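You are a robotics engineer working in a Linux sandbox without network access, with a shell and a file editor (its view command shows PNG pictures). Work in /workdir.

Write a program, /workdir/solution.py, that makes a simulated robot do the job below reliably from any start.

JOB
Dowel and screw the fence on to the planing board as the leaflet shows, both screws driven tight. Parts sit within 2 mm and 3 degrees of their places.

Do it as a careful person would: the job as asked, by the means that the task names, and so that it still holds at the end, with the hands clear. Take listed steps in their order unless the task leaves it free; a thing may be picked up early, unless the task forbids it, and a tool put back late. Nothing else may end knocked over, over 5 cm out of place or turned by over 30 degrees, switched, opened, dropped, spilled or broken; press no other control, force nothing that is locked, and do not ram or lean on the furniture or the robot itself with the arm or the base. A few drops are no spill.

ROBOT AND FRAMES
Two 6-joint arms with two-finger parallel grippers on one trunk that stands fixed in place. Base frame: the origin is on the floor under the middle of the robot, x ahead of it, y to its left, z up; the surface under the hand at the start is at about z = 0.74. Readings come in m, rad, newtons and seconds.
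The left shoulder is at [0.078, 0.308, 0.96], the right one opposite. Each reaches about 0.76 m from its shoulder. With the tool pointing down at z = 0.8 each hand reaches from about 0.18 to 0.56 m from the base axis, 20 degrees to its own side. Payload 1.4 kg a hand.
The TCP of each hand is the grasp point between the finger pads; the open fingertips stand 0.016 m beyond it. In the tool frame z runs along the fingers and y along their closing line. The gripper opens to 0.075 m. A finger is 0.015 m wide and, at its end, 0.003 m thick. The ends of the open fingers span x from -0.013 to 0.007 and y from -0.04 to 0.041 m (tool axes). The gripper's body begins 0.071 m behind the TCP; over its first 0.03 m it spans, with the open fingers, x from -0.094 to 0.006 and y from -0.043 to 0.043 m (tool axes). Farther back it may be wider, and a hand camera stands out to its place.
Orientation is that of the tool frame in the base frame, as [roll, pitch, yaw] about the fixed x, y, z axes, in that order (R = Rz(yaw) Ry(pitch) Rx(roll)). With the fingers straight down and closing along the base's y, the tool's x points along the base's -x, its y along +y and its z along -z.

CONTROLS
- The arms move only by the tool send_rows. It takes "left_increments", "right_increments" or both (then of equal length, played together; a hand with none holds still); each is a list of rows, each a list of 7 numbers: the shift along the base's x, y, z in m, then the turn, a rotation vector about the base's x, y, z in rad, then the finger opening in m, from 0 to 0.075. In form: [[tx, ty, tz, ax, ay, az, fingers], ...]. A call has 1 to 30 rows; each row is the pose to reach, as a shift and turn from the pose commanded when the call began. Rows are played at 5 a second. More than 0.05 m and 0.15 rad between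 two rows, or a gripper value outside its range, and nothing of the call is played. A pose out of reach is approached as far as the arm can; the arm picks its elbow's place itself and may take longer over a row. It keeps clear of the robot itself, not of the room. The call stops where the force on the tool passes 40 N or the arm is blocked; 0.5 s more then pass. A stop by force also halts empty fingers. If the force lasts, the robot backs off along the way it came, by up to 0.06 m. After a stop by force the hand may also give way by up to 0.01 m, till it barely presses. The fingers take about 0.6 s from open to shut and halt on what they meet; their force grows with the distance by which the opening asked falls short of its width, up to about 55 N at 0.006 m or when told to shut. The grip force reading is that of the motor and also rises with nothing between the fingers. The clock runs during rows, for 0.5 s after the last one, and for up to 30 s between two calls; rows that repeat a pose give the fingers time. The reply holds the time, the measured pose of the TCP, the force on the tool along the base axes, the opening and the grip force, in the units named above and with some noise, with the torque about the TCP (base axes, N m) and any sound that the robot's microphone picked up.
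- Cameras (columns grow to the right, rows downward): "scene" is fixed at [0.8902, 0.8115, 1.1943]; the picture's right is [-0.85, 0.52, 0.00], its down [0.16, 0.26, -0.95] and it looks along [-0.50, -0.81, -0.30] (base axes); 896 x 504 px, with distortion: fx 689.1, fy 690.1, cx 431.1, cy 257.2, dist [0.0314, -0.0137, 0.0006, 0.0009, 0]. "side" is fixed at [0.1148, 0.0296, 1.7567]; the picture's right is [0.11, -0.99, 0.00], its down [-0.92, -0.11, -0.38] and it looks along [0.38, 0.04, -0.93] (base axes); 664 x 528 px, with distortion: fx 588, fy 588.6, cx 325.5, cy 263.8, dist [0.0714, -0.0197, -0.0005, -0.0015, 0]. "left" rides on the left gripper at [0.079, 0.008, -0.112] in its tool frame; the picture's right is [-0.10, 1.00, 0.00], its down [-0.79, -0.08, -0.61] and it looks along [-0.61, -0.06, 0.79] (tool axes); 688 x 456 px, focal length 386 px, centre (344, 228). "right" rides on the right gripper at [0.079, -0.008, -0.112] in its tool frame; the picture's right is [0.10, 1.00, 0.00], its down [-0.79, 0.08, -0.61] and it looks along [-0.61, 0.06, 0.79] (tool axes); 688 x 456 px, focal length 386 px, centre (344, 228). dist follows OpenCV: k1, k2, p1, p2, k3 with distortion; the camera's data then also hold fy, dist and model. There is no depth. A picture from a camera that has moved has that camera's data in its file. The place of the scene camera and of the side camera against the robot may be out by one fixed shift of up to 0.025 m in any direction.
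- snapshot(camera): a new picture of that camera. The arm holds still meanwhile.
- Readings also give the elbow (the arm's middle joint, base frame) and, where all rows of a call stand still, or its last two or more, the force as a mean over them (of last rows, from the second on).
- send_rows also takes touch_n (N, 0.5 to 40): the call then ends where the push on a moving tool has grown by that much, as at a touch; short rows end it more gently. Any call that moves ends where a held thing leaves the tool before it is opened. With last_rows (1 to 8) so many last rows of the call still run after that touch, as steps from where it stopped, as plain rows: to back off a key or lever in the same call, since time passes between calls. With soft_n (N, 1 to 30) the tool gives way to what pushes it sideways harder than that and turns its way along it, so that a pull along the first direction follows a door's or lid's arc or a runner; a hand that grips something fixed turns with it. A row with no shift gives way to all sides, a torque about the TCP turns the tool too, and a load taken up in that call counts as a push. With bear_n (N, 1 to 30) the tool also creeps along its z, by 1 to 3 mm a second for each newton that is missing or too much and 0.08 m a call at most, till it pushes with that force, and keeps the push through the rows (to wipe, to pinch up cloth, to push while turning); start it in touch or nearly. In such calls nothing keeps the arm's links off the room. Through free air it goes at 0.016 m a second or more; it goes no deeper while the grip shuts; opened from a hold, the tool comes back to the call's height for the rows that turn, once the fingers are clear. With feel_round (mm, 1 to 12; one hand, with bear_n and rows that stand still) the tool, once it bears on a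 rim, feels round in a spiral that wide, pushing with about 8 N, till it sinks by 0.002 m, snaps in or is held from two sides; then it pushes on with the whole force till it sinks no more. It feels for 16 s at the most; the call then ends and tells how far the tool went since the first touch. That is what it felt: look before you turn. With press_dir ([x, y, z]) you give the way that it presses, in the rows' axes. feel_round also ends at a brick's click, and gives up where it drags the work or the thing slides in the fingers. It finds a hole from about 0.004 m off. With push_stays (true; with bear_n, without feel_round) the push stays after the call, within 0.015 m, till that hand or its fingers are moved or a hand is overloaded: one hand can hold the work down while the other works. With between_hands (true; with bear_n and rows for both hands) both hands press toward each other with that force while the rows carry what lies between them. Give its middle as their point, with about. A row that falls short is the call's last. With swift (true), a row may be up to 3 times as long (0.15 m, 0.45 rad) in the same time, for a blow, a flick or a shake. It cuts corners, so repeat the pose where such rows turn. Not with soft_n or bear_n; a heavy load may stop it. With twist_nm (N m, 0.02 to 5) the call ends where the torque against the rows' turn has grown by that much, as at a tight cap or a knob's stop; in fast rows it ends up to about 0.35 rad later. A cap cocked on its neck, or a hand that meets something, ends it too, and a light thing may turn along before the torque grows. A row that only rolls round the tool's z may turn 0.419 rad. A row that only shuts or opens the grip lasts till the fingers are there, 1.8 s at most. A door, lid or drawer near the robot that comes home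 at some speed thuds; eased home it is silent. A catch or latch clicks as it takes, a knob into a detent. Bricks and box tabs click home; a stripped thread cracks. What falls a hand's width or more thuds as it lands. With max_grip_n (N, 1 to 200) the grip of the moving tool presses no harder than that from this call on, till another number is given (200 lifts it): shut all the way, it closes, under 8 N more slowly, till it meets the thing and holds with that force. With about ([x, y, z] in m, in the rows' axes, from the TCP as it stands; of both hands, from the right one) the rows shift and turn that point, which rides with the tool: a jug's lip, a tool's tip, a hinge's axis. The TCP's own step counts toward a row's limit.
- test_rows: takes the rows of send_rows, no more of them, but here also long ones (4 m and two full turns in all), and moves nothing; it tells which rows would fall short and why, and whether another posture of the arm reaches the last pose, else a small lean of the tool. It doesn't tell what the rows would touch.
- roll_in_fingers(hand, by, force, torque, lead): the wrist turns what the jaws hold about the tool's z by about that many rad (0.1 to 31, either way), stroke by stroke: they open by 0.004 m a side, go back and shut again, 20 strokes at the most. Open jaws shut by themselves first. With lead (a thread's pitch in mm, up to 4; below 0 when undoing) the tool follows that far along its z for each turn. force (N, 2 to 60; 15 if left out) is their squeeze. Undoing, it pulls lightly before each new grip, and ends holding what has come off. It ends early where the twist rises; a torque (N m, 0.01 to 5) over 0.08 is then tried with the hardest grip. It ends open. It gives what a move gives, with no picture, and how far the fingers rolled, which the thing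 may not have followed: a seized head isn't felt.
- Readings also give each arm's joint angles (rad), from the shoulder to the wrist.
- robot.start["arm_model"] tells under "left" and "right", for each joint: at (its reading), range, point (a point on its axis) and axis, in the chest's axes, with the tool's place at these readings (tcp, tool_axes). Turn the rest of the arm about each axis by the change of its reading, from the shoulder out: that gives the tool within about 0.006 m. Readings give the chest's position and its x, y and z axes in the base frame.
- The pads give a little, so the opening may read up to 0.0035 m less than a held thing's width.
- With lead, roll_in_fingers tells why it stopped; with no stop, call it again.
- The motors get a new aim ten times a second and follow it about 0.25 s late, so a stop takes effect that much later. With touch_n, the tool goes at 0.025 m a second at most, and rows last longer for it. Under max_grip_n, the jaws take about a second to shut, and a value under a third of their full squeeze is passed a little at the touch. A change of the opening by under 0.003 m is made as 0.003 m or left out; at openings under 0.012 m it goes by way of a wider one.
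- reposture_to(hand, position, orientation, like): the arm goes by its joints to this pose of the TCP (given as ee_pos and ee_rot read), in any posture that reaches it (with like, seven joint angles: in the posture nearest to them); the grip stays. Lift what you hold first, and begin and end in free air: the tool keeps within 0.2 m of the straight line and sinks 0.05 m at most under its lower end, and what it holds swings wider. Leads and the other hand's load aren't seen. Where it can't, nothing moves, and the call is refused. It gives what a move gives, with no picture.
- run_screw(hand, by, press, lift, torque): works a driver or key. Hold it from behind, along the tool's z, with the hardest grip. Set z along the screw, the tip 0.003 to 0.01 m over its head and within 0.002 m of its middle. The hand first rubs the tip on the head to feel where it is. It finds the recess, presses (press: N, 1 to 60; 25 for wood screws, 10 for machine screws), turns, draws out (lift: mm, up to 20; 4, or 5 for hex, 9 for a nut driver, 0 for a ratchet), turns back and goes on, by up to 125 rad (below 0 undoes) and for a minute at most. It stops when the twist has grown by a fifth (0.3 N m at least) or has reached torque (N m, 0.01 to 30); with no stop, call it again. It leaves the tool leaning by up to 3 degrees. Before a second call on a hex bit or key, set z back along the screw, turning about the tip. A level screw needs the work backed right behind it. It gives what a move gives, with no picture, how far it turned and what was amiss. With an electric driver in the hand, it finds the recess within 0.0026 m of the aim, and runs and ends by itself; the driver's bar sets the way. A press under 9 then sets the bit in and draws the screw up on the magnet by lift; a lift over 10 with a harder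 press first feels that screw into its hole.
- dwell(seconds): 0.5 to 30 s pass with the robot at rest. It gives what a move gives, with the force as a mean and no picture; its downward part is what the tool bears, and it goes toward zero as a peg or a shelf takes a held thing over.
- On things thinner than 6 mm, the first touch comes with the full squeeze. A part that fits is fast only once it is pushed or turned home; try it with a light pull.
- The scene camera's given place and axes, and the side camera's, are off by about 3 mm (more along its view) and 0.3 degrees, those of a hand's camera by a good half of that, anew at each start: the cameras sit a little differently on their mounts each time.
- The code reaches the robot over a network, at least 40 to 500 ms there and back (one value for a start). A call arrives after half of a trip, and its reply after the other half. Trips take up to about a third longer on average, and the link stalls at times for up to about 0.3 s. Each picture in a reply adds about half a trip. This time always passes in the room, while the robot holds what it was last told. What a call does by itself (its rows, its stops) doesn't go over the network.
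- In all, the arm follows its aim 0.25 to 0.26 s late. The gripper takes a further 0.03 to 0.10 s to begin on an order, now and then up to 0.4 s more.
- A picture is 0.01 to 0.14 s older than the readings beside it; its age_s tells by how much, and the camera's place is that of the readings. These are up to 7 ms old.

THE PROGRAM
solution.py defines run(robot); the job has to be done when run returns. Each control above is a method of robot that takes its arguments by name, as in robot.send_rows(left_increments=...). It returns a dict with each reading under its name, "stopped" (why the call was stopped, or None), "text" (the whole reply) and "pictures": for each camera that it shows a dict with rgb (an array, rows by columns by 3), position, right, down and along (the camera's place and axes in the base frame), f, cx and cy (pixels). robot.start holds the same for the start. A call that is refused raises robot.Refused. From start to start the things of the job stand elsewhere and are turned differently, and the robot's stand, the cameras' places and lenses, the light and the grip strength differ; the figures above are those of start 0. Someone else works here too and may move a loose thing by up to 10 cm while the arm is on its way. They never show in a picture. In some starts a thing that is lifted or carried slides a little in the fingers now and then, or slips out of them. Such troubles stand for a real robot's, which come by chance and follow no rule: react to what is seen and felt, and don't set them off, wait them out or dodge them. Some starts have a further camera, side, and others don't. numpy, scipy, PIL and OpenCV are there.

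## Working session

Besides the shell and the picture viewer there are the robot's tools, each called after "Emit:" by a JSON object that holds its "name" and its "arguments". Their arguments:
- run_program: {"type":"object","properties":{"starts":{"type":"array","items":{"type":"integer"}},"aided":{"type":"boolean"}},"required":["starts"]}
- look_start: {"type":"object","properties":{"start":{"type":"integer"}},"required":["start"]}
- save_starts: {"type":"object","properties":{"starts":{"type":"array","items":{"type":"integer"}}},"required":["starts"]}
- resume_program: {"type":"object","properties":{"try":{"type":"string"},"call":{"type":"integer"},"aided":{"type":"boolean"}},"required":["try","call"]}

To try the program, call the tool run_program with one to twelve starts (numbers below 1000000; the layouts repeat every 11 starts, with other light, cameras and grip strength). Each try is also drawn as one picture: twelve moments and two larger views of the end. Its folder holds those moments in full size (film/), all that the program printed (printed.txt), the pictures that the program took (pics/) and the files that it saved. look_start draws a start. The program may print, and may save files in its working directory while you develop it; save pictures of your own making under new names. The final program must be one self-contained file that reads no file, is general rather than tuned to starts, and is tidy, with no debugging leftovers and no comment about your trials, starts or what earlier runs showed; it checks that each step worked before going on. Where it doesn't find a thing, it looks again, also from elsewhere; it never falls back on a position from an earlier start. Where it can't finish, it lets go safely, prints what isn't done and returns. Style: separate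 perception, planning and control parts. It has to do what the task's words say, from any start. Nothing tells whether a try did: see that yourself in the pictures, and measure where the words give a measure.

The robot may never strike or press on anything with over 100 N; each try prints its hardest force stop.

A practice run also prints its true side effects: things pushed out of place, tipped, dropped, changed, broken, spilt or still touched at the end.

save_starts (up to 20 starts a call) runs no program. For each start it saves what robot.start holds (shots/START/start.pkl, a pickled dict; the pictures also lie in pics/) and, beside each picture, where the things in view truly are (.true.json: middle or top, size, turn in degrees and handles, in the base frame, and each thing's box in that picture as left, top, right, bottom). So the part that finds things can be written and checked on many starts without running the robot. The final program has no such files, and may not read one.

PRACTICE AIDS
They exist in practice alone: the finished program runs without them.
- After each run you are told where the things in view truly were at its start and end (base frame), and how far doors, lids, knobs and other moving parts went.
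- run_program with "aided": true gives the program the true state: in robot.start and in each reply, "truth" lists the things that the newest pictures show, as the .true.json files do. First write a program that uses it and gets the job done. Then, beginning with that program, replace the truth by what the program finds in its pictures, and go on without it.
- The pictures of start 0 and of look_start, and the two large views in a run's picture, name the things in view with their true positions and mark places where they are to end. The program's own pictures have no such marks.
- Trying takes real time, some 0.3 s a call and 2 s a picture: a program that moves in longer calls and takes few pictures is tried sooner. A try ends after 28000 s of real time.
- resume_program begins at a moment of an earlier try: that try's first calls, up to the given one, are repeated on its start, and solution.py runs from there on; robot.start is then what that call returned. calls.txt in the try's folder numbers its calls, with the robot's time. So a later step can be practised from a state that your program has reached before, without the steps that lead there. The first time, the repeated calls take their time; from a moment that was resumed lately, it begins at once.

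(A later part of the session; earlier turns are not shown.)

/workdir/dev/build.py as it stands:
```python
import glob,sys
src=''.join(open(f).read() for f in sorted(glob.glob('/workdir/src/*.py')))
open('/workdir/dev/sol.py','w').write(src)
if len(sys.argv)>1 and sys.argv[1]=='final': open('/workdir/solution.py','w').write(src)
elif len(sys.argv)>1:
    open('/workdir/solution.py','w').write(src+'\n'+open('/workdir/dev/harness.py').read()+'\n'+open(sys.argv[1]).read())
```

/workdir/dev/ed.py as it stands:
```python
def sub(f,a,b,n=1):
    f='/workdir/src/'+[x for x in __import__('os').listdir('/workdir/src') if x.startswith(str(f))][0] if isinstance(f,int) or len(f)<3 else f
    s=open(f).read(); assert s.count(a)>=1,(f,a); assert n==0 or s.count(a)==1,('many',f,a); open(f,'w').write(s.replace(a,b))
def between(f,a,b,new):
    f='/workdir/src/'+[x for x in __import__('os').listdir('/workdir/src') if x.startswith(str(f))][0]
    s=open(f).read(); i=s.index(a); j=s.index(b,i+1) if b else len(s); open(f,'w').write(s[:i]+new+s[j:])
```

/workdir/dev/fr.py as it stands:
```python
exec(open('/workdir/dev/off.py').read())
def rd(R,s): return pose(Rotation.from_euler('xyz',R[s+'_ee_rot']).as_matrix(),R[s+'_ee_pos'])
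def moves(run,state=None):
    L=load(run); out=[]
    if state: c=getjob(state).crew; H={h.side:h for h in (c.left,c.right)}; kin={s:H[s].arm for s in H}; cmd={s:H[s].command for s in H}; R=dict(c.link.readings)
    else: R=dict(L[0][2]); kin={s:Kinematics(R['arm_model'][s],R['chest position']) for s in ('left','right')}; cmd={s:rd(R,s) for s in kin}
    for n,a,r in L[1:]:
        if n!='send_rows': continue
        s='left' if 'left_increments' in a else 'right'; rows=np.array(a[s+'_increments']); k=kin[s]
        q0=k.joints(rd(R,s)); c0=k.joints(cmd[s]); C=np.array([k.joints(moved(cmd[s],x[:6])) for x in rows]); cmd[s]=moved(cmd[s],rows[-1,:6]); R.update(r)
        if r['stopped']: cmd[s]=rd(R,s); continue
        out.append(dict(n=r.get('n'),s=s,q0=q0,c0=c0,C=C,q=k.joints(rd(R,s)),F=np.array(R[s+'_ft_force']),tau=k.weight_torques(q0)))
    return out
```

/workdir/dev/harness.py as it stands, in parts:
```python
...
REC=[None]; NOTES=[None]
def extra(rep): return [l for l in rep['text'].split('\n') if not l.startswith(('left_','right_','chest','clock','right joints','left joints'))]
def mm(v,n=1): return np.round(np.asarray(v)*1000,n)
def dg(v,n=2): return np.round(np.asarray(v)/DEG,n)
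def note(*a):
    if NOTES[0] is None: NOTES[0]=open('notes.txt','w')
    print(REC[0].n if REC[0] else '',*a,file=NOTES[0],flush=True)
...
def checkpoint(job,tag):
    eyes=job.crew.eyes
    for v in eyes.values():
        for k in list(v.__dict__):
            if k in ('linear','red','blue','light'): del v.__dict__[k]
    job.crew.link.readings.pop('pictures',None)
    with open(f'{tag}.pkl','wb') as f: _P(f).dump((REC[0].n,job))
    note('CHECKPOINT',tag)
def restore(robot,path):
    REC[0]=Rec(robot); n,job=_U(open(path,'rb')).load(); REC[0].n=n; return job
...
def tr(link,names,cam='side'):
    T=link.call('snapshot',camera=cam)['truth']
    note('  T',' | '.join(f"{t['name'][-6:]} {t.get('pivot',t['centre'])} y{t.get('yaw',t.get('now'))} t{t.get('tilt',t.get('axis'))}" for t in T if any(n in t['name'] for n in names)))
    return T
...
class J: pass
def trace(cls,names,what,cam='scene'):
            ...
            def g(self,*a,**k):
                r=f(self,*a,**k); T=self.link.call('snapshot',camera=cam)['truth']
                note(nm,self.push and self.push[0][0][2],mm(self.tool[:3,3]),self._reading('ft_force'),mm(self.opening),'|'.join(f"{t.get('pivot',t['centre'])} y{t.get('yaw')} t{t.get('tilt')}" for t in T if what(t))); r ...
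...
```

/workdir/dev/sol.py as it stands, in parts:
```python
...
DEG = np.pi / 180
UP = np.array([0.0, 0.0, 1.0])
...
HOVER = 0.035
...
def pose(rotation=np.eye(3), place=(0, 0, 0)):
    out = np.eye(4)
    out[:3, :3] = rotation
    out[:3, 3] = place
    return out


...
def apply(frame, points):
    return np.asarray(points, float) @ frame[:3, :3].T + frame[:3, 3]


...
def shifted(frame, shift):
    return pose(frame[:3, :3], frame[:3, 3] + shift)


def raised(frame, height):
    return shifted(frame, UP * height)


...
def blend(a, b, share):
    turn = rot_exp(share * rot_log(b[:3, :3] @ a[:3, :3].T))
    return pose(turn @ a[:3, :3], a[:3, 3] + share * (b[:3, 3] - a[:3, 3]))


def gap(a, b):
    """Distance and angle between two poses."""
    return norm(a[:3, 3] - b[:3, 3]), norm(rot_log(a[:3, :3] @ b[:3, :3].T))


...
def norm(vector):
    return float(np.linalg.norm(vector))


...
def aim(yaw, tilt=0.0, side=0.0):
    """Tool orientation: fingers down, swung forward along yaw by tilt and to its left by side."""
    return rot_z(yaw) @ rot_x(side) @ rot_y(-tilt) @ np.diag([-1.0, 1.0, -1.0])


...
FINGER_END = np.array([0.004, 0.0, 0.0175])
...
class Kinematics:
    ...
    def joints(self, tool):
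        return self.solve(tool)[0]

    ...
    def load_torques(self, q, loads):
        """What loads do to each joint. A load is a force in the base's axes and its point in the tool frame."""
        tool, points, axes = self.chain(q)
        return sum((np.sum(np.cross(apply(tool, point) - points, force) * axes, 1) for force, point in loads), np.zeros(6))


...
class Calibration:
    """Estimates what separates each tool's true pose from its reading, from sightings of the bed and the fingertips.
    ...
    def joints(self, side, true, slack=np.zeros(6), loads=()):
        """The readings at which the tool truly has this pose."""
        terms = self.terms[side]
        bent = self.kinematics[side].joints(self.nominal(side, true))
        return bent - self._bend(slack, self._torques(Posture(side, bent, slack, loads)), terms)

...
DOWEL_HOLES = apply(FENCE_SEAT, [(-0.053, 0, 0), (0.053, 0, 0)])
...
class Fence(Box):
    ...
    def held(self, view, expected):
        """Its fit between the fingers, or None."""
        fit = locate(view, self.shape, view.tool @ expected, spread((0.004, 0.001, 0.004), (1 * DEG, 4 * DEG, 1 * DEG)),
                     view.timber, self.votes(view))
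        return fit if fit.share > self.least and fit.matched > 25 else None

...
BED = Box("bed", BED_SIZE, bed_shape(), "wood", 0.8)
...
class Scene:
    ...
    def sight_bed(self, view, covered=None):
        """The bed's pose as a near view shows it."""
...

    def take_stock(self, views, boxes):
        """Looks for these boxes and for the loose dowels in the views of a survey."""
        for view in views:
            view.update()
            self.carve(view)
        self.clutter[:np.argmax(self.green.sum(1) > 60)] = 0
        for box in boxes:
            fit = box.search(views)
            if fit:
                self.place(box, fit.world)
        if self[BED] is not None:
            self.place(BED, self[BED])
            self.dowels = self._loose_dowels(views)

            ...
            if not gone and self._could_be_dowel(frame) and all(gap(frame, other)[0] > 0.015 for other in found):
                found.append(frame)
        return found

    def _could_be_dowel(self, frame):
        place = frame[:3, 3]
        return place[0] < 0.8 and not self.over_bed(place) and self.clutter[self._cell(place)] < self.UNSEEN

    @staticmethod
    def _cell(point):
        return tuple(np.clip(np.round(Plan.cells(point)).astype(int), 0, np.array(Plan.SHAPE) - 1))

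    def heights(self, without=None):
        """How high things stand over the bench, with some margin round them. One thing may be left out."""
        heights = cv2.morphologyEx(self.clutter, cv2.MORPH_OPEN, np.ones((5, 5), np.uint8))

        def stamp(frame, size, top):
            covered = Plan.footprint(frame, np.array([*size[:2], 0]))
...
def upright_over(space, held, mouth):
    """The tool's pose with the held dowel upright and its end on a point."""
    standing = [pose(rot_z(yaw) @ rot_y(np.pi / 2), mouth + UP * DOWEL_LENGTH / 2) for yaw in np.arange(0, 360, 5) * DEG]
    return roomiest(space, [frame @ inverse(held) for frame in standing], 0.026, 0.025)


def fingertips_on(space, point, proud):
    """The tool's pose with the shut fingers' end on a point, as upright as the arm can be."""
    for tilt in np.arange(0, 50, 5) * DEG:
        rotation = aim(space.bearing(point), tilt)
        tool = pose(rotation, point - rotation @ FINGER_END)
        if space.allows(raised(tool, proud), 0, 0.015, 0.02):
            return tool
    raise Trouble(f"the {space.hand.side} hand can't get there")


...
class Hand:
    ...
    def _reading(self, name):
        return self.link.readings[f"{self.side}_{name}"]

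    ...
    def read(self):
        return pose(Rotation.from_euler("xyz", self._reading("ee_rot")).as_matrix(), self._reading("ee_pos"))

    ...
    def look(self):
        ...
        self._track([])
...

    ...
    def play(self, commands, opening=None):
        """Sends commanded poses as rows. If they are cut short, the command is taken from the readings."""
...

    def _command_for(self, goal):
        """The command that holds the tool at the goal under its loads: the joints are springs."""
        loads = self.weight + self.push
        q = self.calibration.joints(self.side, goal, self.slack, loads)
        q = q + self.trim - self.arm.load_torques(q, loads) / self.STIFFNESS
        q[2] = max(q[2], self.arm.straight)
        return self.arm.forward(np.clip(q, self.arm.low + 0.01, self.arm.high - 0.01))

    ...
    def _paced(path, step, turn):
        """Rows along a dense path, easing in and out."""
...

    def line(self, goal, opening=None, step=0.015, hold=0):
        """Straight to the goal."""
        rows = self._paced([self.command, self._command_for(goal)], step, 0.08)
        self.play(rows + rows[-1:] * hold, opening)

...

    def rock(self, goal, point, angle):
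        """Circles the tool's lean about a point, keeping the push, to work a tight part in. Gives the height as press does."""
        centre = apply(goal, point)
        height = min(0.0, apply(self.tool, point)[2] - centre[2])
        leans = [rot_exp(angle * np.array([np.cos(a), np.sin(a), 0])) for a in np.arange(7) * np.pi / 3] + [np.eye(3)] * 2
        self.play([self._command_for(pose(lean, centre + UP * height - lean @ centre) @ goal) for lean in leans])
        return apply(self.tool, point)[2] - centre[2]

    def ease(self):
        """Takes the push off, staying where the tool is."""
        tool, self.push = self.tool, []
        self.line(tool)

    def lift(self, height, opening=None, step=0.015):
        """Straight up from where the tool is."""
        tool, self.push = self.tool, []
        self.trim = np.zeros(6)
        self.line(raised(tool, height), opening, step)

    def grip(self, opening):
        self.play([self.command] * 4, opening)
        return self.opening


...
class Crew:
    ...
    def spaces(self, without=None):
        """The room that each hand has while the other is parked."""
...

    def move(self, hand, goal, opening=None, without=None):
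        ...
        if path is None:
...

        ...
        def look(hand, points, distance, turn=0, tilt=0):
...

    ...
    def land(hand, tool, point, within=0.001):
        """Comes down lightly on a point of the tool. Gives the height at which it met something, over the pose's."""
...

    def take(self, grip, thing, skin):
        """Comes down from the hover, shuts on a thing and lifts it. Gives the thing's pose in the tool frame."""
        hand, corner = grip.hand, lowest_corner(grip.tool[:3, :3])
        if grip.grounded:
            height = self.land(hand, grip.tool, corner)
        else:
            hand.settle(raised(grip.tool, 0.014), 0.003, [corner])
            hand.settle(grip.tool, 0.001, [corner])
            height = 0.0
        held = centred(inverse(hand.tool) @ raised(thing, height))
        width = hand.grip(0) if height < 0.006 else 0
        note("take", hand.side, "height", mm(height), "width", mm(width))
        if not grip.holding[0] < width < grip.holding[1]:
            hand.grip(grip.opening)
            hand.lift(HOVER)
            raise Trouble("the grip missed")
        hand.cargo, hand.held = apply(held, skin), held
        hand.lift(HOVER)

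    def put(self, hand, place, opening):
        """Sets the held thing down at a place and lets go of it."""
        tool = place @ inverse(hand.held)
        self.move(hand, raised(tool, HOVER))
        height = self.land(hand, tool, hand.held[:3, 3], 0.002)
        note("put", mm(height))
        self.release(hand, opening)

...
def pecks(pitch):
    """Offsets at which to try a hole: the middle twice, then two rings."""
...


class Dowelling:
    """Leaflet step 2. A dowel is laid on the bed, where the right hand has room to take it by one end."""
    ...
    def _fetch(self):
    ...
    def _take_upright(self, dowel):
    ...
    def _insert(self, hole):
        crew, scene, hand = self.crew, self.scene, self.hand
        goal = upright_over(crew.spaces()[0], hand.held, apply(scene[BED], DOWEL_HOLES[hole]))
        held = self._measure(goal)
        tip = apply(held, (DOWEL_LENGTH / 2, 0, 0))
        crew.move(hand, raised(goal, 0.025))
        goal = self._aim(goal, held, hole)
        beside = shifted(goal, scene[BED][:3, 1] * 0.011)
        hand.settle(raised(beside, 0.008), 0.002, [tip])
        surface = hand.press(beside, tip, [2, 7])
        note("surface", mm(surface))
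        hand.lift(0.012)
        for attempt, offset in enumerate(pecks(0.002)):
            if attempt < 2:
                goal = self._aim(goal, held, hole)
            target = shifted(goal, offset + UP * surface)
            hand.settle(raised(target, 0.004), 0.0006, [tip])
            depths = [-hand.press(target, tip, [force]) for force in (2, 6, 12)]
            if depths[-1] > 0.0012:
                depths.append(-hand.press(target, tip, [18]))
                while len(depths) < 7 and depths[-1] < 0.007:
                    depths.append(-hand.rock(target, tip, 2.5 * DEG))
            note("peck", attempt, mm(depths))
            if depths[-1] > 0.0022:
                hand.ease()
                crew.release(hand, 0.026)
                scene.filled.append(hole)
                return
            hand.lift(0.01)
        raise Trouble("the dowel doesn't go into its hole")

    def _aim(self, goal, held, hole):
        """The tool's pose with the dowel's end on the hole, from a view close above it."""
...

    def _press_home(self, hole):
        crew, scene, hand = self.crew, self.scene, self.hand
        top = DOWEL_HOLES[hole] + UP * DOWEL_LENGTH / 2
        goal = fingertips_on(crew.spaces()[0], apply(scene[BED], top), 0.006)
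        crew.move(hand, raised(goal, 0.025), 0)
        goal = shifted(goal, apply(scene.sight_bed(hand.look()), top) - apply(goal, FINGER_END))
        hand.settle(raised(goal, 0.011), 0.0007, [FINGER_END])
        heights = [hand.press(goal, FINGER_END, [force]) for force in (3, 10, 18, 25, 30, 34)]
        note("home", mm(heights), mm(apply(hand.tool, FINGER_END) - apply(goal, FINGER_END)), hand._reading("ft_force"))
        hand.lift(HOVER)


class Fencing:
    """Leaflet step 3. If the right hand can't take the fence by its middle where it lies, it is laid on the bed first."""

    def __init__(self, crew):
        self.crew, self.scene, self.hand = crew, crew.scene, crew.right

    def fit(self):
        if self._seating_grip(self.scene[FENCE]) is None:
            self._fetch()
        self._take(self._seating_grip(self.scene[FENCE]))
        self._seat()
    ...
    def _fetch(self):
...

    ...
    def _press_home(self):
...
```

```bash
cd /workdir; cat > /tmp/a.py <<'E'
exec(open('/workdir/dev/fr.py').read())
for run,st_ in [(f'runs/018_start{k}',None) for k in range(0,11,2)]+[('runs/028_start0','runs/026_start0/upright.pkl')]:
  M=moves(run,st_)
  for s in ('right','left'):
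    W=[m for m in M if m['s']==s]
    if not W: continue
    lead=np.array([m['C'][-1]-m['q'] for m in W]); d=np.array([m['C'][-1]-(m['C'][-5] if len(m['C'])>8 else m['q0']+(m['C'][-1]-m['q'])) for m in W])
    P=[lead[d[:,j]>.002,j] for j in range(6)]; N=[lead[d[:,j]<-.002,j] for j in range(6)]
    f=lambda L,g:dg([g(x) if len(x) else np.nan for x in L])
    print(run[5:],s[0],'+',f(P,np.mean),'-',f(N,np.mean),'sd',np.round((f(P,np.std)+f(N,np.std))/2,2))
E
python3 /tmp/a.py | tr -s ' '
```

```text
018_start0 r + [0.22 0.37 0.18 0.47 0.27 0.25] - [-0.2 -0.24 -0.37 -0.22 -0.36 -0.37] sd [0.12 0.11 0.18 0.19 0.05 0.14]
018_start0 l + [ 5.95 1.62 nan 10.76 4.67 12.73] - [-0.15 5.36 -2.31 -0.87 -0.84 0.61] sd [2.93 4.22 nan 6.82 2.58 6.9 ]
018_start2 r + [0.15 0.34 0.38 0.41 0.31 0.11] - [-0.24 -0.37 -0.43 -0.13 -0.3 -0.29] sd [0.09 0.18 0.24 0.36 0.11 0.06]
018_start2 l + [ 0.38 2.11 0.61 13.3 6.05 13.29] - [-1.49 6.97 -3.71 -0.11 0.12 2.81] sd [1.31 5.21 2.8 7.24 3.27 8.98]
018_start4 r + [0.11 0.35 0.52 0.36 0.33 0.1 ] - [-0.19 -0.45 -0.15 -0.49 -0.13 -0.38] sd [0.11 0.13 0.3 0.26 0.09 0.14]
018_start4 l + [ 5.82 1.36 -2.04 6.72 3.62 9.48] - [-0.2 -0.02 -2.01 13.87 -1.76 -0.51] sd [ 2.96 0.96 2.95 11.84 3.05 4.97]
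018_start6 r + [0.05 0.4 0.19 0.2 0.29 0.32] - [-0.12 -0.26 -0.34 0.06 -0.11 -0.19] sd [0.05 0.15 0.28 0.24 0.15 0.18]
018_start6 l + [-1.23 4.08 -0.04 10.58 5.84 6.5 ] - [-5.27 4.21 -6.74 -0.19 -0.6 -4.06] sd [3.76 5.55 4.21 6.64 2.98 7.11]
018_start8 r + [0.13 0.37 0.08 0.6 0.19 0.09] - [-0.21 -0.24 -0.49 -0.21 -0.11 -0.3 ] sd [0.06 0.18 0.26 0.19 0.08 0.1 ]
018_start8 l + [ 0.73 2.38 0.85 13.78 5.61 9.6 ] - [-1.24 8.28 -4.4 -0.38 0.2 7.24] sd [ 1.23 6.12 3.34 6.98 3.23 11.92]
018_start10 r + [0.23 0.36 0.09 0.34 0.33 0.31] - [-0.17 -0.38 -0.27 -0.12 -0.3 -0.31] sd [0.1 0.2 0.22 0.29 0.1 0.11]
018_start10 l + [ 4.7 2.11 -2. 15.84 5.37 13.66] - [-0.63 5.12 -3.48 1.32 0.15 1.65] sd [2.7 2.76 1.98 8.12 2.78 8.13]
028_start0 r + [0.08 0.27 0.28 0.25 nan 0.17] - [-0.16 -0.54 -0.1 -0.26 -0.14 -0.34] sd [0.08 0.17 0.24 0.22 nan 0.08]
```

```bash
cd /workdir; python3 - <<'E'
exec(open('/workdir/dev/ed.py').read())
sub(40,'''    TRIM =''','''    FRICTION = np.array([0.15, 0.36, 0.3, 0.3, 0.22, 0.25]) * DEG
    TRIM =''')
between(40,'    def _command_for','        q[2] = max(q[2], self.arm.straight)\n        return','''    def _command_for(self, goal, sense=np.zeros(6)):
        """The command that holds the tool at the goal. The joints are springs; those that turn in some sense trail by their friction."""
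        loads = self.weight + self.push
        slack = self.slack - sense * Calibration.PLAY - np.abs(sense) * self.slack
        q = self.calibration.joints(self.side, goal, slack, loads)
        q = q + self.trim + sense * self.FRICTION - self.arm.load_torques(q, loads) / self.STIFFNESS
''')
between(40,'    def line(','    def rock','''    def _lacking(self, goal):
        return self.calibration.joints(self.side, goal, self.slack, self.weight) - self.joints

    def line(self, goal, opening=None, step=0.015):
        """Straight to the goal, through free air."""
        sense = np.clip(self._lacking(goal) / (0.08 * DEG), -1, 1)
        path = [self.command, self._command_for(self.tool, sense), self._command_for(goal, sense)]
        self.play(self._paced(path, step, 0.08), opening)

    def miss(self, goal, points):
        """How far points of the tool are from where the goal has them; height counts less."""
        return np.linalg.norm((apply(goal, points) - apply(self.tool, points)) * (1, 1, 0.4), axis=-1).max()

    def settle(self, goal, within, points=((0, 0, 0),), tries=8):
        """Goes to the goal and corrects until the readings put these points of the tool there."""
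        for _ in range(tries):
            if self.miss(goal, points) < within and gap(self.tool, goal)[1] < 0.4 * DEG + 4 * within:
                return
            self.line(goal)
            self.trim = np.clip(self.trim + 0.35 * self._lacking(goal), -self.TRIM, self.TRIM)

    def height(self, goal, point):
        """How high a point of the tool is over where the goal has it."""
        return apply(self.tool, point)[2] - apply(goal, point)[2]

    def press(self, goal, point, forces, hold=0):
        """Pushes a point of the tool, which is in touch, down with rising force, keeping it over the goal. Gives its height."""
        for force in forces:
            height = self.height(goal, point)
            self.push = [(UP * force, point)]
            rows = self._paced([self.command, self._command_for(raised(goal, height - 0.001))], 0.015, 0.08)
            self.play(rows + rows[-1:] * hold)
        return self.height(goal, point)

''')
sub(40,'''        centre = apply(goal, point)
        height = min(0.0, apply(self.tool, point)[2] - centre[2])
''','''        centre, height = apply(goal, point), self.height(goal, point)
''')
sub(40,'return apply(self.tool, point)[2] - centre[2]','return self.height(goal, point)')
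between(40,'    def ease','    def grip','''    def ease(self):
        """Takes the push off, staying where the tool is."""
        if self.push:
            tool, self.push = self.tool, []
            self.play(self._paced([self.command, self._command_for(tool)], 0.02, 0.08))

    def lift(self, height, opening=None, step=0.015):
        """Straight up from where the tool is."""
        self.ease()
        self.line(raised(self.tool, height), opening, step)

''')
E
cat > dev/e11.py <<'E'
@guarded
def run(robot):
    job=restore(robot,'/workdir/runs/026_start0/upright.pkl'); crew=job.crew; scene=crew.scene; hand=crew.right; R=np.random.default_rng(1)
    goal = raised(upright_over(crew.spaces()[0], hand.held, apply(scene[BED], DOWEL_HOLES[1])),.04); tip=apply(hand.held,(.015,0,0))
    for goal in (goal,pose(aim(0,15*DEG),[.47,-.22,.84])):
      crew.move(hand,goal)
      for k in range(7):
        g=shifted(goal,R.normal(0,.002,3)); n=REC[0].n; hand.settle(g,.0007,[tip]); n=REC[0].n-n; e=lambda g:mm(apply(hand.tool,tip)-apply(g,tip))
        a=e(g); hand.line(raised(g,-.007),step=.005); b=e(raised(g,-.007)); hand.lift(.012); note(n,a,b,e(raised(g,.005)),dg(hand.trim))
E
python3 dev/build.py dev/e11.py
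```

```text
(no output)
```

Emit:
{"name": "resume_program", "arguments": {"try": "026_start0", "call": 153}}

```text
start 0: the program ran to its end; ended at 382 s after 84 calls; force stops 0; side effects: planing dowel1 is still touched; picture: runs/029_start0/film.png
truly, at the start (base frame, m): rebated birch bed middle [0.449, -0.182, 0.752], turned 95.0 degrees; walnut fence middle [0.638, 0.02, 0.751], turned -179.0 degrees; wooden dowel middle [0.609, -0.084, 0.744], turned 139.0 degrees; wooden dowel middle [0.605, 0.083, 0.744], turned 42.0 degrees; wood screw middle [0.443, 0.083, 0.763], turned 11.0 degrees; wood screw middle [0.473, 0.088, 0.763], turned 11.0 degrees; walnut peg middle [0.405, 0.321, 0.765], turned 90.0 degrees; walnut peg middle [0.405, 0.289, 0.765], turned 90.0 degrees; walnut peg middle [0.405, 0.257, 0.765], turned 90.0 degrees; peg block middle [0.405, 0.273, 0.751], turned -90.0 degrees; electric cross screwdriver middle [0.567, -0.371, 0.899], turned 0.0 degrees; walnut peg middle [0.405, 0.225, 0.765], turned 90.0 degrees; way bar (green end pushed in: it drives in; red: o middle [0.567, -0.376, 0.848], slid to 0.005 (shut -0.005, open 0.005); electric cross screwdriver shaft middle [0.567, -0.37, 0.795], turned to 0.0 degrees (shut 0.0, open 360.0); cross screwdriver middle [0.651, -0.37, 0.841], turned 0.0 degrees; tool block middle [0.61, -0.37, 0.775], turned 0.0 degrees
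truly, at the end (base frame, m): rebated birch bed middle [0.449, -0.184, 0.752], turned 95.0 degrees; walnut fence middle [0.638, 0.02, 0.751], turned -179.0 degrees; wooden dowel middle [0.474, -0.226, 0.824], turned -23.0 degrees; wooden dowel middle [0.429, -0.271, 0.763], turned 94.0 degrees; wood screw middle [0.443, 0.083, 0.763], turned 11.0 degrees; wood screw middle [0.473, 0.088, 0.763], turned 11.0 degrees; way bar (green end pushed in: it drives in; red: o middle [0.567, -0.376, 0.848], slid to 0.005 (shut -0.005, open 0.005); electric cross screwdriver shaft middle [0.567, -0.37, 0.795], turned to 0.0 degrees (shut 0.0, open 360.0); electric cross screwdriver middle [0.567, -0.371, 0.899], turned 0.0 degrees; tool block middle [0.61, -0.37, 0.775], turned 0.0 degrees; cross screwdriver middle [0.651, -0.37, 0.841], turned 0.0 degrees; walnut peg middle [0.405, 0.321, 0.765], turned 90.0 degrees; walnut peg middle [0.405, 0.289, 0.765], turned 90.0 degrees; walnut peg middle [0.405, 0.257, 0.765], turned 90.0 degrees; peg block middle [0.405, 0.273, 0.751], turned -90.0 degrees; walnut peg middle [0.405, 0.225, 0.765], turned 90.0 degrees
truly, parts that move: way bar (green end pushed in: it drives in; red: o slides from -5 (shut) to 5 (open) mm: 5 at the start, 5 to 5 on the way, 5 at the end; electric cross screwdriver shaft turns from 0 (shut) to 360 (open) degrees: 0 at the start, 0 to 0 on the way, 0 at the end
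```

```bash
cd /workdir; cat runs/029_start0/notes.txt | tr -s ' '; cat > /tmp/a.py <<'E'
exec(open('/workdir/dev/fr.py').read())
for m in moves('runs/022_start0'):
    if m['s']=='left' and m['n']<34: print(m['n'],dg(m['C'][-1]-m['q']))
E
python3 /tmp/a.py
```

```text
157 1 [ 0.3 -0.1 -0.7] [-2. 0.3 -2.6] [-2.1 0.4 -3.3] [ 0.01 -0.16 0.24 -0.2 0.01 -0.03]
161 2 [-0.1 0.3 0.4] [ 0.1 -1. 0.5] [-0.4 -1.1 -1.6] [-0.05 -0.16 0.21 -0.22 0.03 -0.17]
165 2 [ 0.3 0.1 -0.1] [-1. -1.4 -0.7] [-1.5 -1.5 -0.9] [-0.07 -0.2 0.15 -0.13 0.06 -0.19]
173 6 [0. 0.5 0.7] [-0.4 -0.8 -0.1] [-1. -1.1 -1.5] [-0.03 -0.17 0.12 -0.07 0.06 -0.19]
182 7 [-0.2 0.3 -0.6] [ 0.3 -0.3 2.3] [ 0.4 -0.1 2.2] [-0.02 -0.36 0.14 -0.08 -0.01 -0.2 ]
189 5 [-0.2 -0.6 0.2] [ 0. -0.3 0.6] [ 0.5 -0.1 -0.9] [-0.09 -0.14 -0.05 0.08 0.07 -0.21]
196 5 [-0.5 0.1 -0.4] [-1.4 -0.5 0.9] [-1.6 -0.3 1.8] [-0.01 -0.25 0.05 -0.03 0.08 -0.15]
207 8 [-0.5 -0.1 -0.6] [-1.1 0.8 -1.5] [-2.3 0.6 -3.2] [ 0.01 0.02 -0.04 -0.06 -0.05 -0.06]
212 3 [ 0.5 -0.4 -0.5] [-0.2 0.2 -0.5] [-0.1 0.8 -1. ] [ 0.05 0.04 -0.26 0.21 0. -0.05]
217 3 [-0.6 0.1 -0.5] [-0.4 -0.3 0.4] [-0.3 -0.3 0.2] [-0.02 -0.07 -0.11 0.05 -0.02 -0.07]
222 3 [0.2 0. 0.5] [-0.6 0. 0.1] [-1.7 0. -0.4] [ 0.04 0.02 -0.1 0.08 -0.02 -0.01]
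228 4 [-0.5 -0.2 0.4] [-0.7 -0.3 -0.3] [-1.7 -0.1 -1.5] [ 0.01 0.02 -0.15 0.04 -0.03 0.05]
232 2 [-0.4 -0.4 -0.2] [-0.5 0.8 0.1] [-0.7 0.8 0.3] [ 0.1 -0.01 -0.19 0.01 -0.11 0.06]
237 3 [-0.5 -0.1 0.3] [-0.9 1. -1.4] [-1.2 0.9 -2.1] [ 0.12 0.1 -0.27 0.23 -0.08 0.07]
1 [ 0.03 -0.01  0.01 -0.   -0.    0.03]
5 [ 0.06 -0.4   0.01  0.01 -0.37 -0.04]
19 [-0.27  0.26 -0.06  0.25  0.4  -0.05]
21 [ 0.37 -0.44  0.44 -0.5  -0.53  0.46]
23 [ 0.23  0.26 -0.04  0.15  0.28  0.05]
25 [-0.05 -0.31 -0.11  0.04  0.22 -0.22]
27 [ 0.21 -0.3   1.18 -0.86 -0.24  0.11]
29 [-0.15 -0.38  0.28 -0.2   0.27 -0.09]
31 [-0.29  0.5  -0.26 -0.37 -0.25 -0.51]
33 [-0.2   0.74 -0.27 -0.09 -0.45 -0.29]
```

```bash
cd /workdir; cat > dev/e11.py <<'E'
@guarded
def run(robot):
    job=restore(robot,'/workdir/runs/024_start0/dowel0.pkl'); crew=job.crew; scene=crew.scene; hand=crew.right
    for X,Y,seqs in ((.078,.09,[(3,10,16,20,22,24,26,28,30,32,34),(3,12,20,30),(3,12,18,34)]),(-.03,-.04,[(3,15,25,30,33,36,38)])):
      P=apply(scene[BED],(X,Y,.024)); goal=fingertips_on(crew.spaces()[0],P,.004); note('dist',norm((P-hand.arm.base)[:2]),dg(np.arccos(-goal[2,2])))
      for seq in seqs:
        crew.move(hand,raised(goal,.02),0); hand.settle(raised(goal,.004),.001,[FINGER_END]); hand.line(raised(goal,-.003))
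        for F in seq:
            try: hand.press(goal,FINGER_END,[F]); note(F,hand._reading('ft_force'),'lead',mm(gap(hand.command,hand.read)[0]),dg(hand.arm.joints(hand.command)-hand.joints,1),mm(apply(hand.tool,FINGER_END)-P))
            except Trouble as e: note(F,hand._reading('ft_force'),str(e)[35:120]); break
        hand.lift(.02)
E
python3 dev/build.py dev/e11.py
```

```text
(no output)
```

Emit:
{"name": "resume_program", "arguments": {"try": "024_start0", "call": 131}}

```text
start 0: the program ran to its end; ended at 307 s after 60 calls; force stops 1, the hardest at 40 N; side effects: none; picture: runs/030_start0/film.png
truly, at the start (base frame, m): rebated birch bed middle [0.449, -0.182, 0.752], turned 95.0 degrees; walnut fence middle [0.638, 0.02, 0.751], turned -179.0 degrees; wooden dowel middle [0.609, -0.084, 0.744], turned 139.0 degrees; wooden dowel middle [0.605, 0.083, 0.744], turned 42.0 degrees; wood screw middle [0.443, 0.083, 0.763], turned 11.0 degrees; wood screw middle [0.473, 0.088, 0.763], turned 11.0 degrees; walnut peg middle [0.405, 0.321, 0.765], turned 90.0 degrees; walnut peg middle [0.405, 0.289, 0.765], turned 90.0 degrees; walnut peg middle [0.405, 0.257, 0.765], turned 90.0 degrees; peg block middle [0.405, 0.273, 0.751], turned -90.0 degrees; electric cross screwdriver middle [0.567, -0.371, 0.899], turned 0.0 degrees; walnut peg middle [0.405, 0.225, 0.765], turned 90.0 degrees; way bar (green end pushed in: it drives in; red: o middle [0.567, -0.376, 0.848], slid to 0.005 (shut -0.005, open 0.005); electric cross screwdriver shaft middle [0.567, -0.37, 0.795], turned to 0.0 degrees (shut 0.0, open 360.0); cross screwdriver middle [0.651, -0.37, 0.841], turned 0.0 degrees; tool block middle [0.61, -0.37,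 0.775], turned 0.0 degrees
truly, at the end (base frame, m): rebated birch bed middle [0.449, -0.184, 0.752], turned 95.0 degrees; walnut fence middle [0.638, 0.02, 0.751], turned -179.0 degrees; wooden dowel middle [0.609, -0.084, 0.744], turned 139.0 degrees; wooden dowel middle [0.429, -0.271, 0.763], turned 86.0 degrees; wood screw middle [0.443, 0.083, 0.763], turned 11.0 degrees; wood screw middle [0.473, 0.088, 0.763], turned 11.0 degrees; electric cross screwdriver shaft middle [0.567, -0.37, 0.795], turned to 0.0 degrees (shut 0.0, open 360.0); way bar (green end pushed in: it drives in; red: o middle [0.567, -0.376, 0.848], slid to 0.005 (shut -0.005, open 0.005); electric cross screwdriver middle [0.567, -0.371, 0.899], turned 0.0 degrees; tool block middle [0.61, -0.37, 0.775], turned 0.0 degrees; walnut peg middle [0.405, 0.321, 0.765], turned 90.0 degrees; walnut peg middle [0.405, 0.289, 0.765], turned 90.0 degrees; walnut peg middle [0.405, 0.257, 0.765], turned 90.0 degrees; peg block middle [0.405, 0.273, 0.751], turned -90.0 degrees; cross screwdriver middle [0.651, -0.37, 0.841], turned 0.0 degrees; walnut peg middle [0.405, 0.225, 0.765], turned 90.0 degrees
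truly, parts that move: way bar (green end pushed in: it drives in; red: o slides from -5 (shut) to 5 (open) mm: 5 at the start, 5 to 5 on the way, 5 at the end; electric cross screwdriver shaft turns from 0 (shut) to 360 (open) degrees: 0 at the start, 0 to 0 on the way, 0 at the end
```

```bash
cd /workdir; cat runs/030_start0/notes.txt | tr -s ' '
```

```text
131 dist 0.5049809229100573 10.0
136 3 [2.3, 0.9, 2.7] lead 13.6 [-0. 0.7 1.4 -0.7 -0. -0.1] [0.5 0.5 2. ]
137 10 [-5.1, -2.4, 9.6] lead 41.5 [ 0. 3.6 1.4 0.2 -0.2 -0. ] [0.8 0.8 1.6]
138 16 [-1.8, 0.1, 16.5] lead 66.6 [-0.1 5.7 2.7 -0.1 0. -0.2] [1.6 1.1 1.9]
139 20 [-1.1, -1.0, 18.9] lead 82.8 [-0.1 7. 3.4 -0.2 -0.1 -0. ] [2.4 1.4 2.3]
140 22 [-2.2, -1.3, 22.3] lead 91.5 [-0. 7.7 3.9 -0.3 -0.1 -0.1] [4.1 2.3 3.6]
141 24 [-2.8, -1.2, 23.7] lead 98.2 [ 0.1 8.6 3.4 0.4 -0.2 -0.1] [4.3 2.4 3.7]
142 26 [-1.8, 0.0, 24.7] lead 106.0 [-0.2 8.7 5. -0.8 -0. -0.2] [4.3 2.1 3.8]
143 28 [1.6, 0.9, 28.1] lead 113.7 [-0. 9.4 5.4 -1.4 -0.1 -0.1] [3.9 2. 5.1]
144 30 [-2.6, -0.4, 28.3] lead 115.3 [ 0.1 9.7 5.2 -1. -0.3 0. ] [2.2 1.4 0.2]
145 32 [-2.4, -0.9, 1.3] (stopped in row 2 (right hand): the arm was blocked (hand on something outside); the 
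154 3 [-6.6, -1.4, 5.9] lead 10.1 [-0.1 0.5 0.9 0. 0.3 -0.1] [3.9 1.7 1. ]
155 12 [-4.6, -2.5, 15.0] lead 47.4 [-0.1 3.2 3.2 -0.7 0.2 0.3] [4.8 2.2 1.3]
156 20 [1.3, -0.4, 21.7] lead 80.4 [-0.1 5.8 5. -1.1 0.3 -0. ] [6.1 3.1 1.9]
157 30 [0.2, -0.2, 0.3] (stopped in row 5 (right hand): the arm was blocked (hand on something outside); the 
169 3 [3.1, 1.4, 6.7] lead 8.2 [ 0.1 0.8 -0.1 0.8 -0.1 -0. ] [1.7 0.4 1.6]
170 12 [0.6, 1.1, 15.8] lead 44.4 [-0. 3.5 2. 0.4 -0. -0.1] [2.7 0.7 1.6]
171 18 [-1.2, 0.1, 18.8] lead 68.7 [-0. 5.5 3.2 0.1 0. -0. ] [3.5 0.5 1.7]
172 34 [-0.1, 0.5, 0.7] (stopped in row 7 (right hand): the arm was blocked (hand on something outside); the 
173 dist 0.3701809412453583 0.0
184 3 [-3.0, -0.9, 5.7] lead 1.9 [-0.1 -0.4 0.2 -0.1 0.2 -0. ] [1.8 0.6 0.3]
185 15 [0.4, 0.7, 16.8] lead 23.8 [ 0. 2.5 1.7 -3.4 0.2 -0. ] [3.2 0.9 0.3]
186 25 [-0.1, 0.3, 28.9] lead 45.4 [ 0. 4.9 3.2 -6.5 0.1 0. ] [5.2 1.4 0.8]
187 30 [-3.1, 0.4, 30.8] lead 54.2 [ 0.1 5.7 4. -8.4 0.2 0.1] [ 5.6 1.4 -0.1]
188 33 [-2.9, 0.2, 34.9] lead 60.2 [ 0.1 6.4 4.3 -9.7 0. 0.1] [ 4.2 1.3 -1. ]
189 36 [-2.1, 0.4, 37.8] lead 66.8 [ 0.1 7.2 4.7 -10.8 0.1 0. ] [ 4. 1.1 -1.2]
190 38 [0.8, -0.5, 1.3] (stopped in row 1 (right hand): the force on the tool passed its limit at 40 N (the r
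```

```bash
cd /workdir; python3 - <<'E'
exec(open('/workdir/dev/ed.py').read())
sub(40,'''    def rock(self''','''    def touch(self, goal, point, above, within, force):
        """Comes down on a point of the tool from that far above the goal and bears on it lightly. Gives its height."""
        self.settle(raised(goal, above + 0.006), 0.004, [point])
        self.settle(raised(goal, above), within, [point])
        self.line(raised(goal, -0.003), step=0.005)
        return self.press(goal, point, [force])

    def shove(self, goal, point, force):
        """A short, firm push toward the goal and back to a light one, so that the tip has no time to wander. Gives its height."""
        light = self.push = [(UP * 3, point)]
        back = self._command_for(goal)
        self.push = [(UP * force, point)]
        firm = self._command_for(goal)
        count = int(np.ceil(gap(self.command, firm)[0] / 0.045))
        rows = [blend(firm, self.command, k / count) for k in range(count)][::-1] + [firm]
        self.push = light
        try:
            self.play(rows + self._paced([firm, back], 0.045, 0.14))
        except Trouble:
            note("shove cut", extra({"text": self.heard}))
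            self.line(goal)
        return self.press(goal, point, [3])

    def rock(self''')
between(45,'    @staticmethod\n    def land','    def take','')
sub(45,'height = self.land(hand, grip.tool, corner)','height = hand.touch(grip.tool, corner, 0.006, 0.0012, 1.5)')
sub(45,'height = self.land(hand, tool, hand.held[:3, 3], 0.002)','height = hand.touch(tool, hand.held[:3, 3], 0.006, 0.003, 1.5)')
between(50,'        beside =','            note("peck", attempt, mm(depths))','''        surface = hand.touch(shifted(goal, scene[BED][:3, 1] * 0.011), tip, 0.008, 0.003, 3)
        surface = hand.press(goal, tip, [7])
        note("surface", mm(surface))
        hand.lift(0.01)
        for attempt, offset in enumerate(pecks(0.002)):
            if attempt == 1:
                goal = self._aim(goal, held, hole)
            target = shifted(goal, offset + UP * surface)
            hand.settle(raised(target, 0.003), 0.0008, [tip])
            hand.settle(raised(target, -0.003), 0.001, [tip], tries=2)
            note("off", mm(apply(hand.tool, tip) - apply(target, tip)))
            depths = [-hand.press(target, tip, [force]) for force in (3, 7)]
            if depths[-1] > 0.0012:
                depths.append(-hand.press(target, tip, [11]))
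''')
sub(50,'shifted(goal, scene[BED][:3, 1] * 0.011), tip, 0.008, 0.003, 3)\n        surface = hand.press(goal, tip, [7])','beside, tip, 0.008, 0.003, 3)\n        surface = hand.press(beside, tip, [7])')
sub(50,'        surface = hand.touch(beside','        beside = shifted(goal, scene[BED][:3, 1] * 0.011)\n        hand.touch(beside')
between(50,'        crew.move(hand, raised(goal, 0.025), 0)\n        goal = shifted(goal, apply(scene.sight_bed','\n\nclass Fencing','''        crew.move(hand, raised(goal, 0.025), 0)
        goal = shifted(goal, apply(scene.sight_bed(hand.look()), top) - apply(goal, FINGER_END))
        height = 0.012
        for force in (18, 30, 35, 35):
            touched = hand.touch(raised(goal, height - 0.002), FINGER_END, 0.005, 0.0008, 2)
            if force == 18:
                touched = hand.press(goal, FINGER_END, [4])
            height = hand.shove(raised(goal, max(0, touched - 0.005)), FINGER_END, force)
            note("home", mm(touched + (height if 0 else 0)), mm(height), mm(apply(hand.tool, FINGER_END) - apply(goal, FINGER_END)))
            hand.lift(0.006)
        hand.lift(HOVER)
''')
sub(50,'''            touched = hand.touch(raised(goal, height - 0.002), FINGER_END, 0.005, 0.0008, 2)
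            if force == 18:
                touched = hand.press(goal, FINGER_END, [4])
''','''            hand.touch(raised(goal, height - 0.002), FINGER_END, 0.005, 0.0008, 2)
            touched = hand.press(goal, FINGER_END, [4])
''')
sub(50,'mm(touched + (height if 0 else 0))','mm(touched)')
sub(50,'top), 0.006)','top), 0.006)')
sub(30,'for tilt in np.arange(0, 50, 5) * DEG:','for tilt in np.r_[15:50:5, 10, 5, 0] * DEG:')
sub(30,'as upright as the arm can be','leaning so that the push goes through the wrist')
E
cat > dev/e11.py <<'E'
@guarded
def run(robot):
    job=restore(robot,'/workdir/runs/024_start0/dowel0.pkl'); crew=job.crew; scene=crew.scene; hand=crew.right
    D=Dowelling(crew); d=D._fetch(); note(mm(d[0][:3,3]),mm(scene[BED][:3,3])); tr(crew.link,['dowel','bed'],'scene'); D._take_upright(d); checkpoint(job,'upright')
    trace(Hand,['shove'],lambda t:'bed' in t['name'] or ('dowel' in t['name'] and t['centre'][0]>.5))
    D._insert(1); tr(crew.link,['dowel'],'scene');checkpoint(job,'in1'); D._press_home(1); checkpoint(job,'dowel1')
E
python3 dev/build.py dev/e11.py
```

```text
(no output)
```

Emit:
{"name": "resume_program", "arguments": {"try": "024_start0", "call": 131, "aided": true}}

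```text
start 0: the program ran to its end; ended at 387 s after 109 calls; force stops 0; side effects: none; picture: runs/031_start0/film.png
truly, at the start (base frame, m): rebated birch bed middle [0.449, -0.182, 0.752], turned 95.0 degrees; walnut fence middle [0.638, 0.02, 0.751], turned -179.0 degrees; wooden dowel middle [0.609, -0.084, 0.744], turned 139.0 degrees; wooden dowel middle [0.605, 0.083, 0.744], turned 42.0 degrees; wood screw middle [0.443, 0.083, 0.763], turned 11.0 degrees; wood screw middle [0.473, 0.088, 0.763], turned 11.0 degrees; walnut peg middle [0.405, 0.321, 0.765], turned 90.0 degrees; walnut peg middle [0.405, 0.289, 0.765], turned 90.0 degrees; walnut peg middle [0.405, 0.257, 0.765], turned 90.0 degrees; peg block middle [0.405, 0.273, 0.751], turned -90.0 degrees; electric cross screwdriver middle [0.567, -0.371, 0.899], turned 0.0 degrees; walnut peg middle [0.405, 0.225, 0.765], turned 90.0 degrees; way bar (green end pushed in: it drives in; red: o middle [0.567, -0.376, 0.848], slid to 0.005 (shut -0.005, open 0.005); electric cross screwdriver shaft middle [0.567, -0.37, 0.795], turned to 0.0 degrees (shut 0.0, open 360.0); cross screwdriver middle [0.651, -0.37, 0.841], turned 0.0 degrees; tool block middle [0.61, -0.37, 0.775], turned 0.0 degrees
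truly, at the end (base frame, m): rebated birch bed middle [0.449, -0.183, 0.752], turned 96.0 degrees; walnut fence middle [0.638, 0.02, 0.751], turned -179.0 degrees; wooden dowel middle [0.534, -0.26, 0.763], turned 143.0 degrees; wooden dowel middle [0.429, -0.27, 0.763], turned 99.0 degrees; wood screw middle [0.443, 0.083, 0.763], turned 11.0 degrees; wood screw middle [0.473, 0.088, 0.763], turned 11.0 degrees; electric cross screwdriver shaft middle [0.567, -0.37, 0.795], turned to 0.0 degrees (shut 0.0, open 360.0); way bar (green end pushed in: it drives in; red: o middle [0.567, -0.376, 0.848], slid to 0.005 (shut -0.005, open 0.005); tool block middle [0.61, -0.37, 0.775], turned 0.0 degrees; electric cross screwdriver middle [0.567, -0.371, 0.899], turned 0.0 degrees; cross screwdriver middle [0.651, -0.37, 0.841], turned 0.0 degrees; walnut peg middle [0.405, 0.321, 0.765], turned 90.0 degrees; walnut peg middle [0.405, 0.289, 0.765], turned 90.0 degrees; walnut peg middle [0.405, 0.257, 0.765], turned 90.0 degrees; peg block middle [0.405, 0.273, 0.751], turned -90.0 degrees; walnut peg middle [0.405, 0.225, 0.765], turned 90.0 degrees
truly, parts that move: way bar (green end pushed in: it drives in; red: o slides from -5 (shut) to 5 (open) mm: 5 at the start, 5 to 5 on the way, 5 at the end; electric cross screwdriver shaft turns from 0 (shut) to 360 (open) degrees: 0 at the start, 0 to 0 on the way, 0 at the end
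```

```bash
cd /workdir; cat runs/031_start0/notes.txt | tr -s ' '
```

```text
131 dowel [606.8 -78.9 744. ] right cost 0.6
133 seen [-1.3 0.6 0. ] 1.9
139 take right height 2.5 width 6.5
145 put 1.8
151 on bed [-0.8 24. 28. ] 0.01 0.64
151 [ 443. -156.5 768. ] [ 446.1 -180.4 740. ]
152 T ch bed [0.449, -0.184, 0.752] y95.0 t180 | dowel [0.446, -0.154, 0.768] y95.0 t90 | dowel [0.429, -0.271, 0.763] y92.0 t0
159 take right height 2.6 width 6.5
161 CHECKPOINT upright
163 held 7.3 [-0.3 1.1] 0.181
166 bed 111 119 [ 0.4 -0.9 0.7] [ 0.28 -0.14 -0.06]
170 surface 4.3
176 off [-0.1 0.2 -2.7]
179 peck 0 [4.1 5. 6.2]
184 T dowel [0.534, -0.26, 0.772] y142.0 t0 | dowel [0.428, -0.27, 0.763] y97.0 t0
184 CHECKPOINT in1
186 bed 70 72 [-0.4 1.7 0.9] [ 0.05 -0.05 0.46]
200 shove 3.0 [ 532.3 -256.7 803.6] [-1.0, -0.4, 1.2] 0.0 [0.448, -0.183, 0.752] y95.0 t180|[0.534, -0.26, 0.77] y142.0 t0
200 home 8.2 2.6 [ 0.7 -0.6 5.8]
209 shove 3.0 [ 528.4 -255. 798.5] [4.2, 0.4, 1.2] 0.0 [0.448, -0.183, 0.752] y95.0 t180|[0.534, -0.26, 0.765] y141.0 t0
209 home 5.5 0.1 [-3.7 1.1 0.6]
217 shove cut ['stops so far: 1', 'stopped in row 6 (right hand): the arm was blocked (hand on something outside); the commanded pose is now the measured one']
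220 shove 3.0 [ 535.1 -255.7 796.8] [0.5, 0.8, 8.5] 0.0 [0.448, -0.183, 0.752] y95.0 t180|[0.534, -0.26, 0.764] y140.0 t0
220 home 1.6 -1.1 [ 3.4 0.3 -1.1]
234 shove cut ['stops so far: 2', 'stopped in row 6 (right hand): the arm was blocked (hand on something outside); the commanded pose is now the measured one']
237 shove 3.0 [ 531.9 -256.2 796.6] [-0.1, -0.3, 6.5] 0.0 [0.448, -0.183, 0.752] y96.0 t180|[0.534, -0.26, 0.763] y141.0 t0
237 home -0.6 -1.3 [ 0.2 -0.1 -1.3]
240 CHECKPOINT dowel1
```

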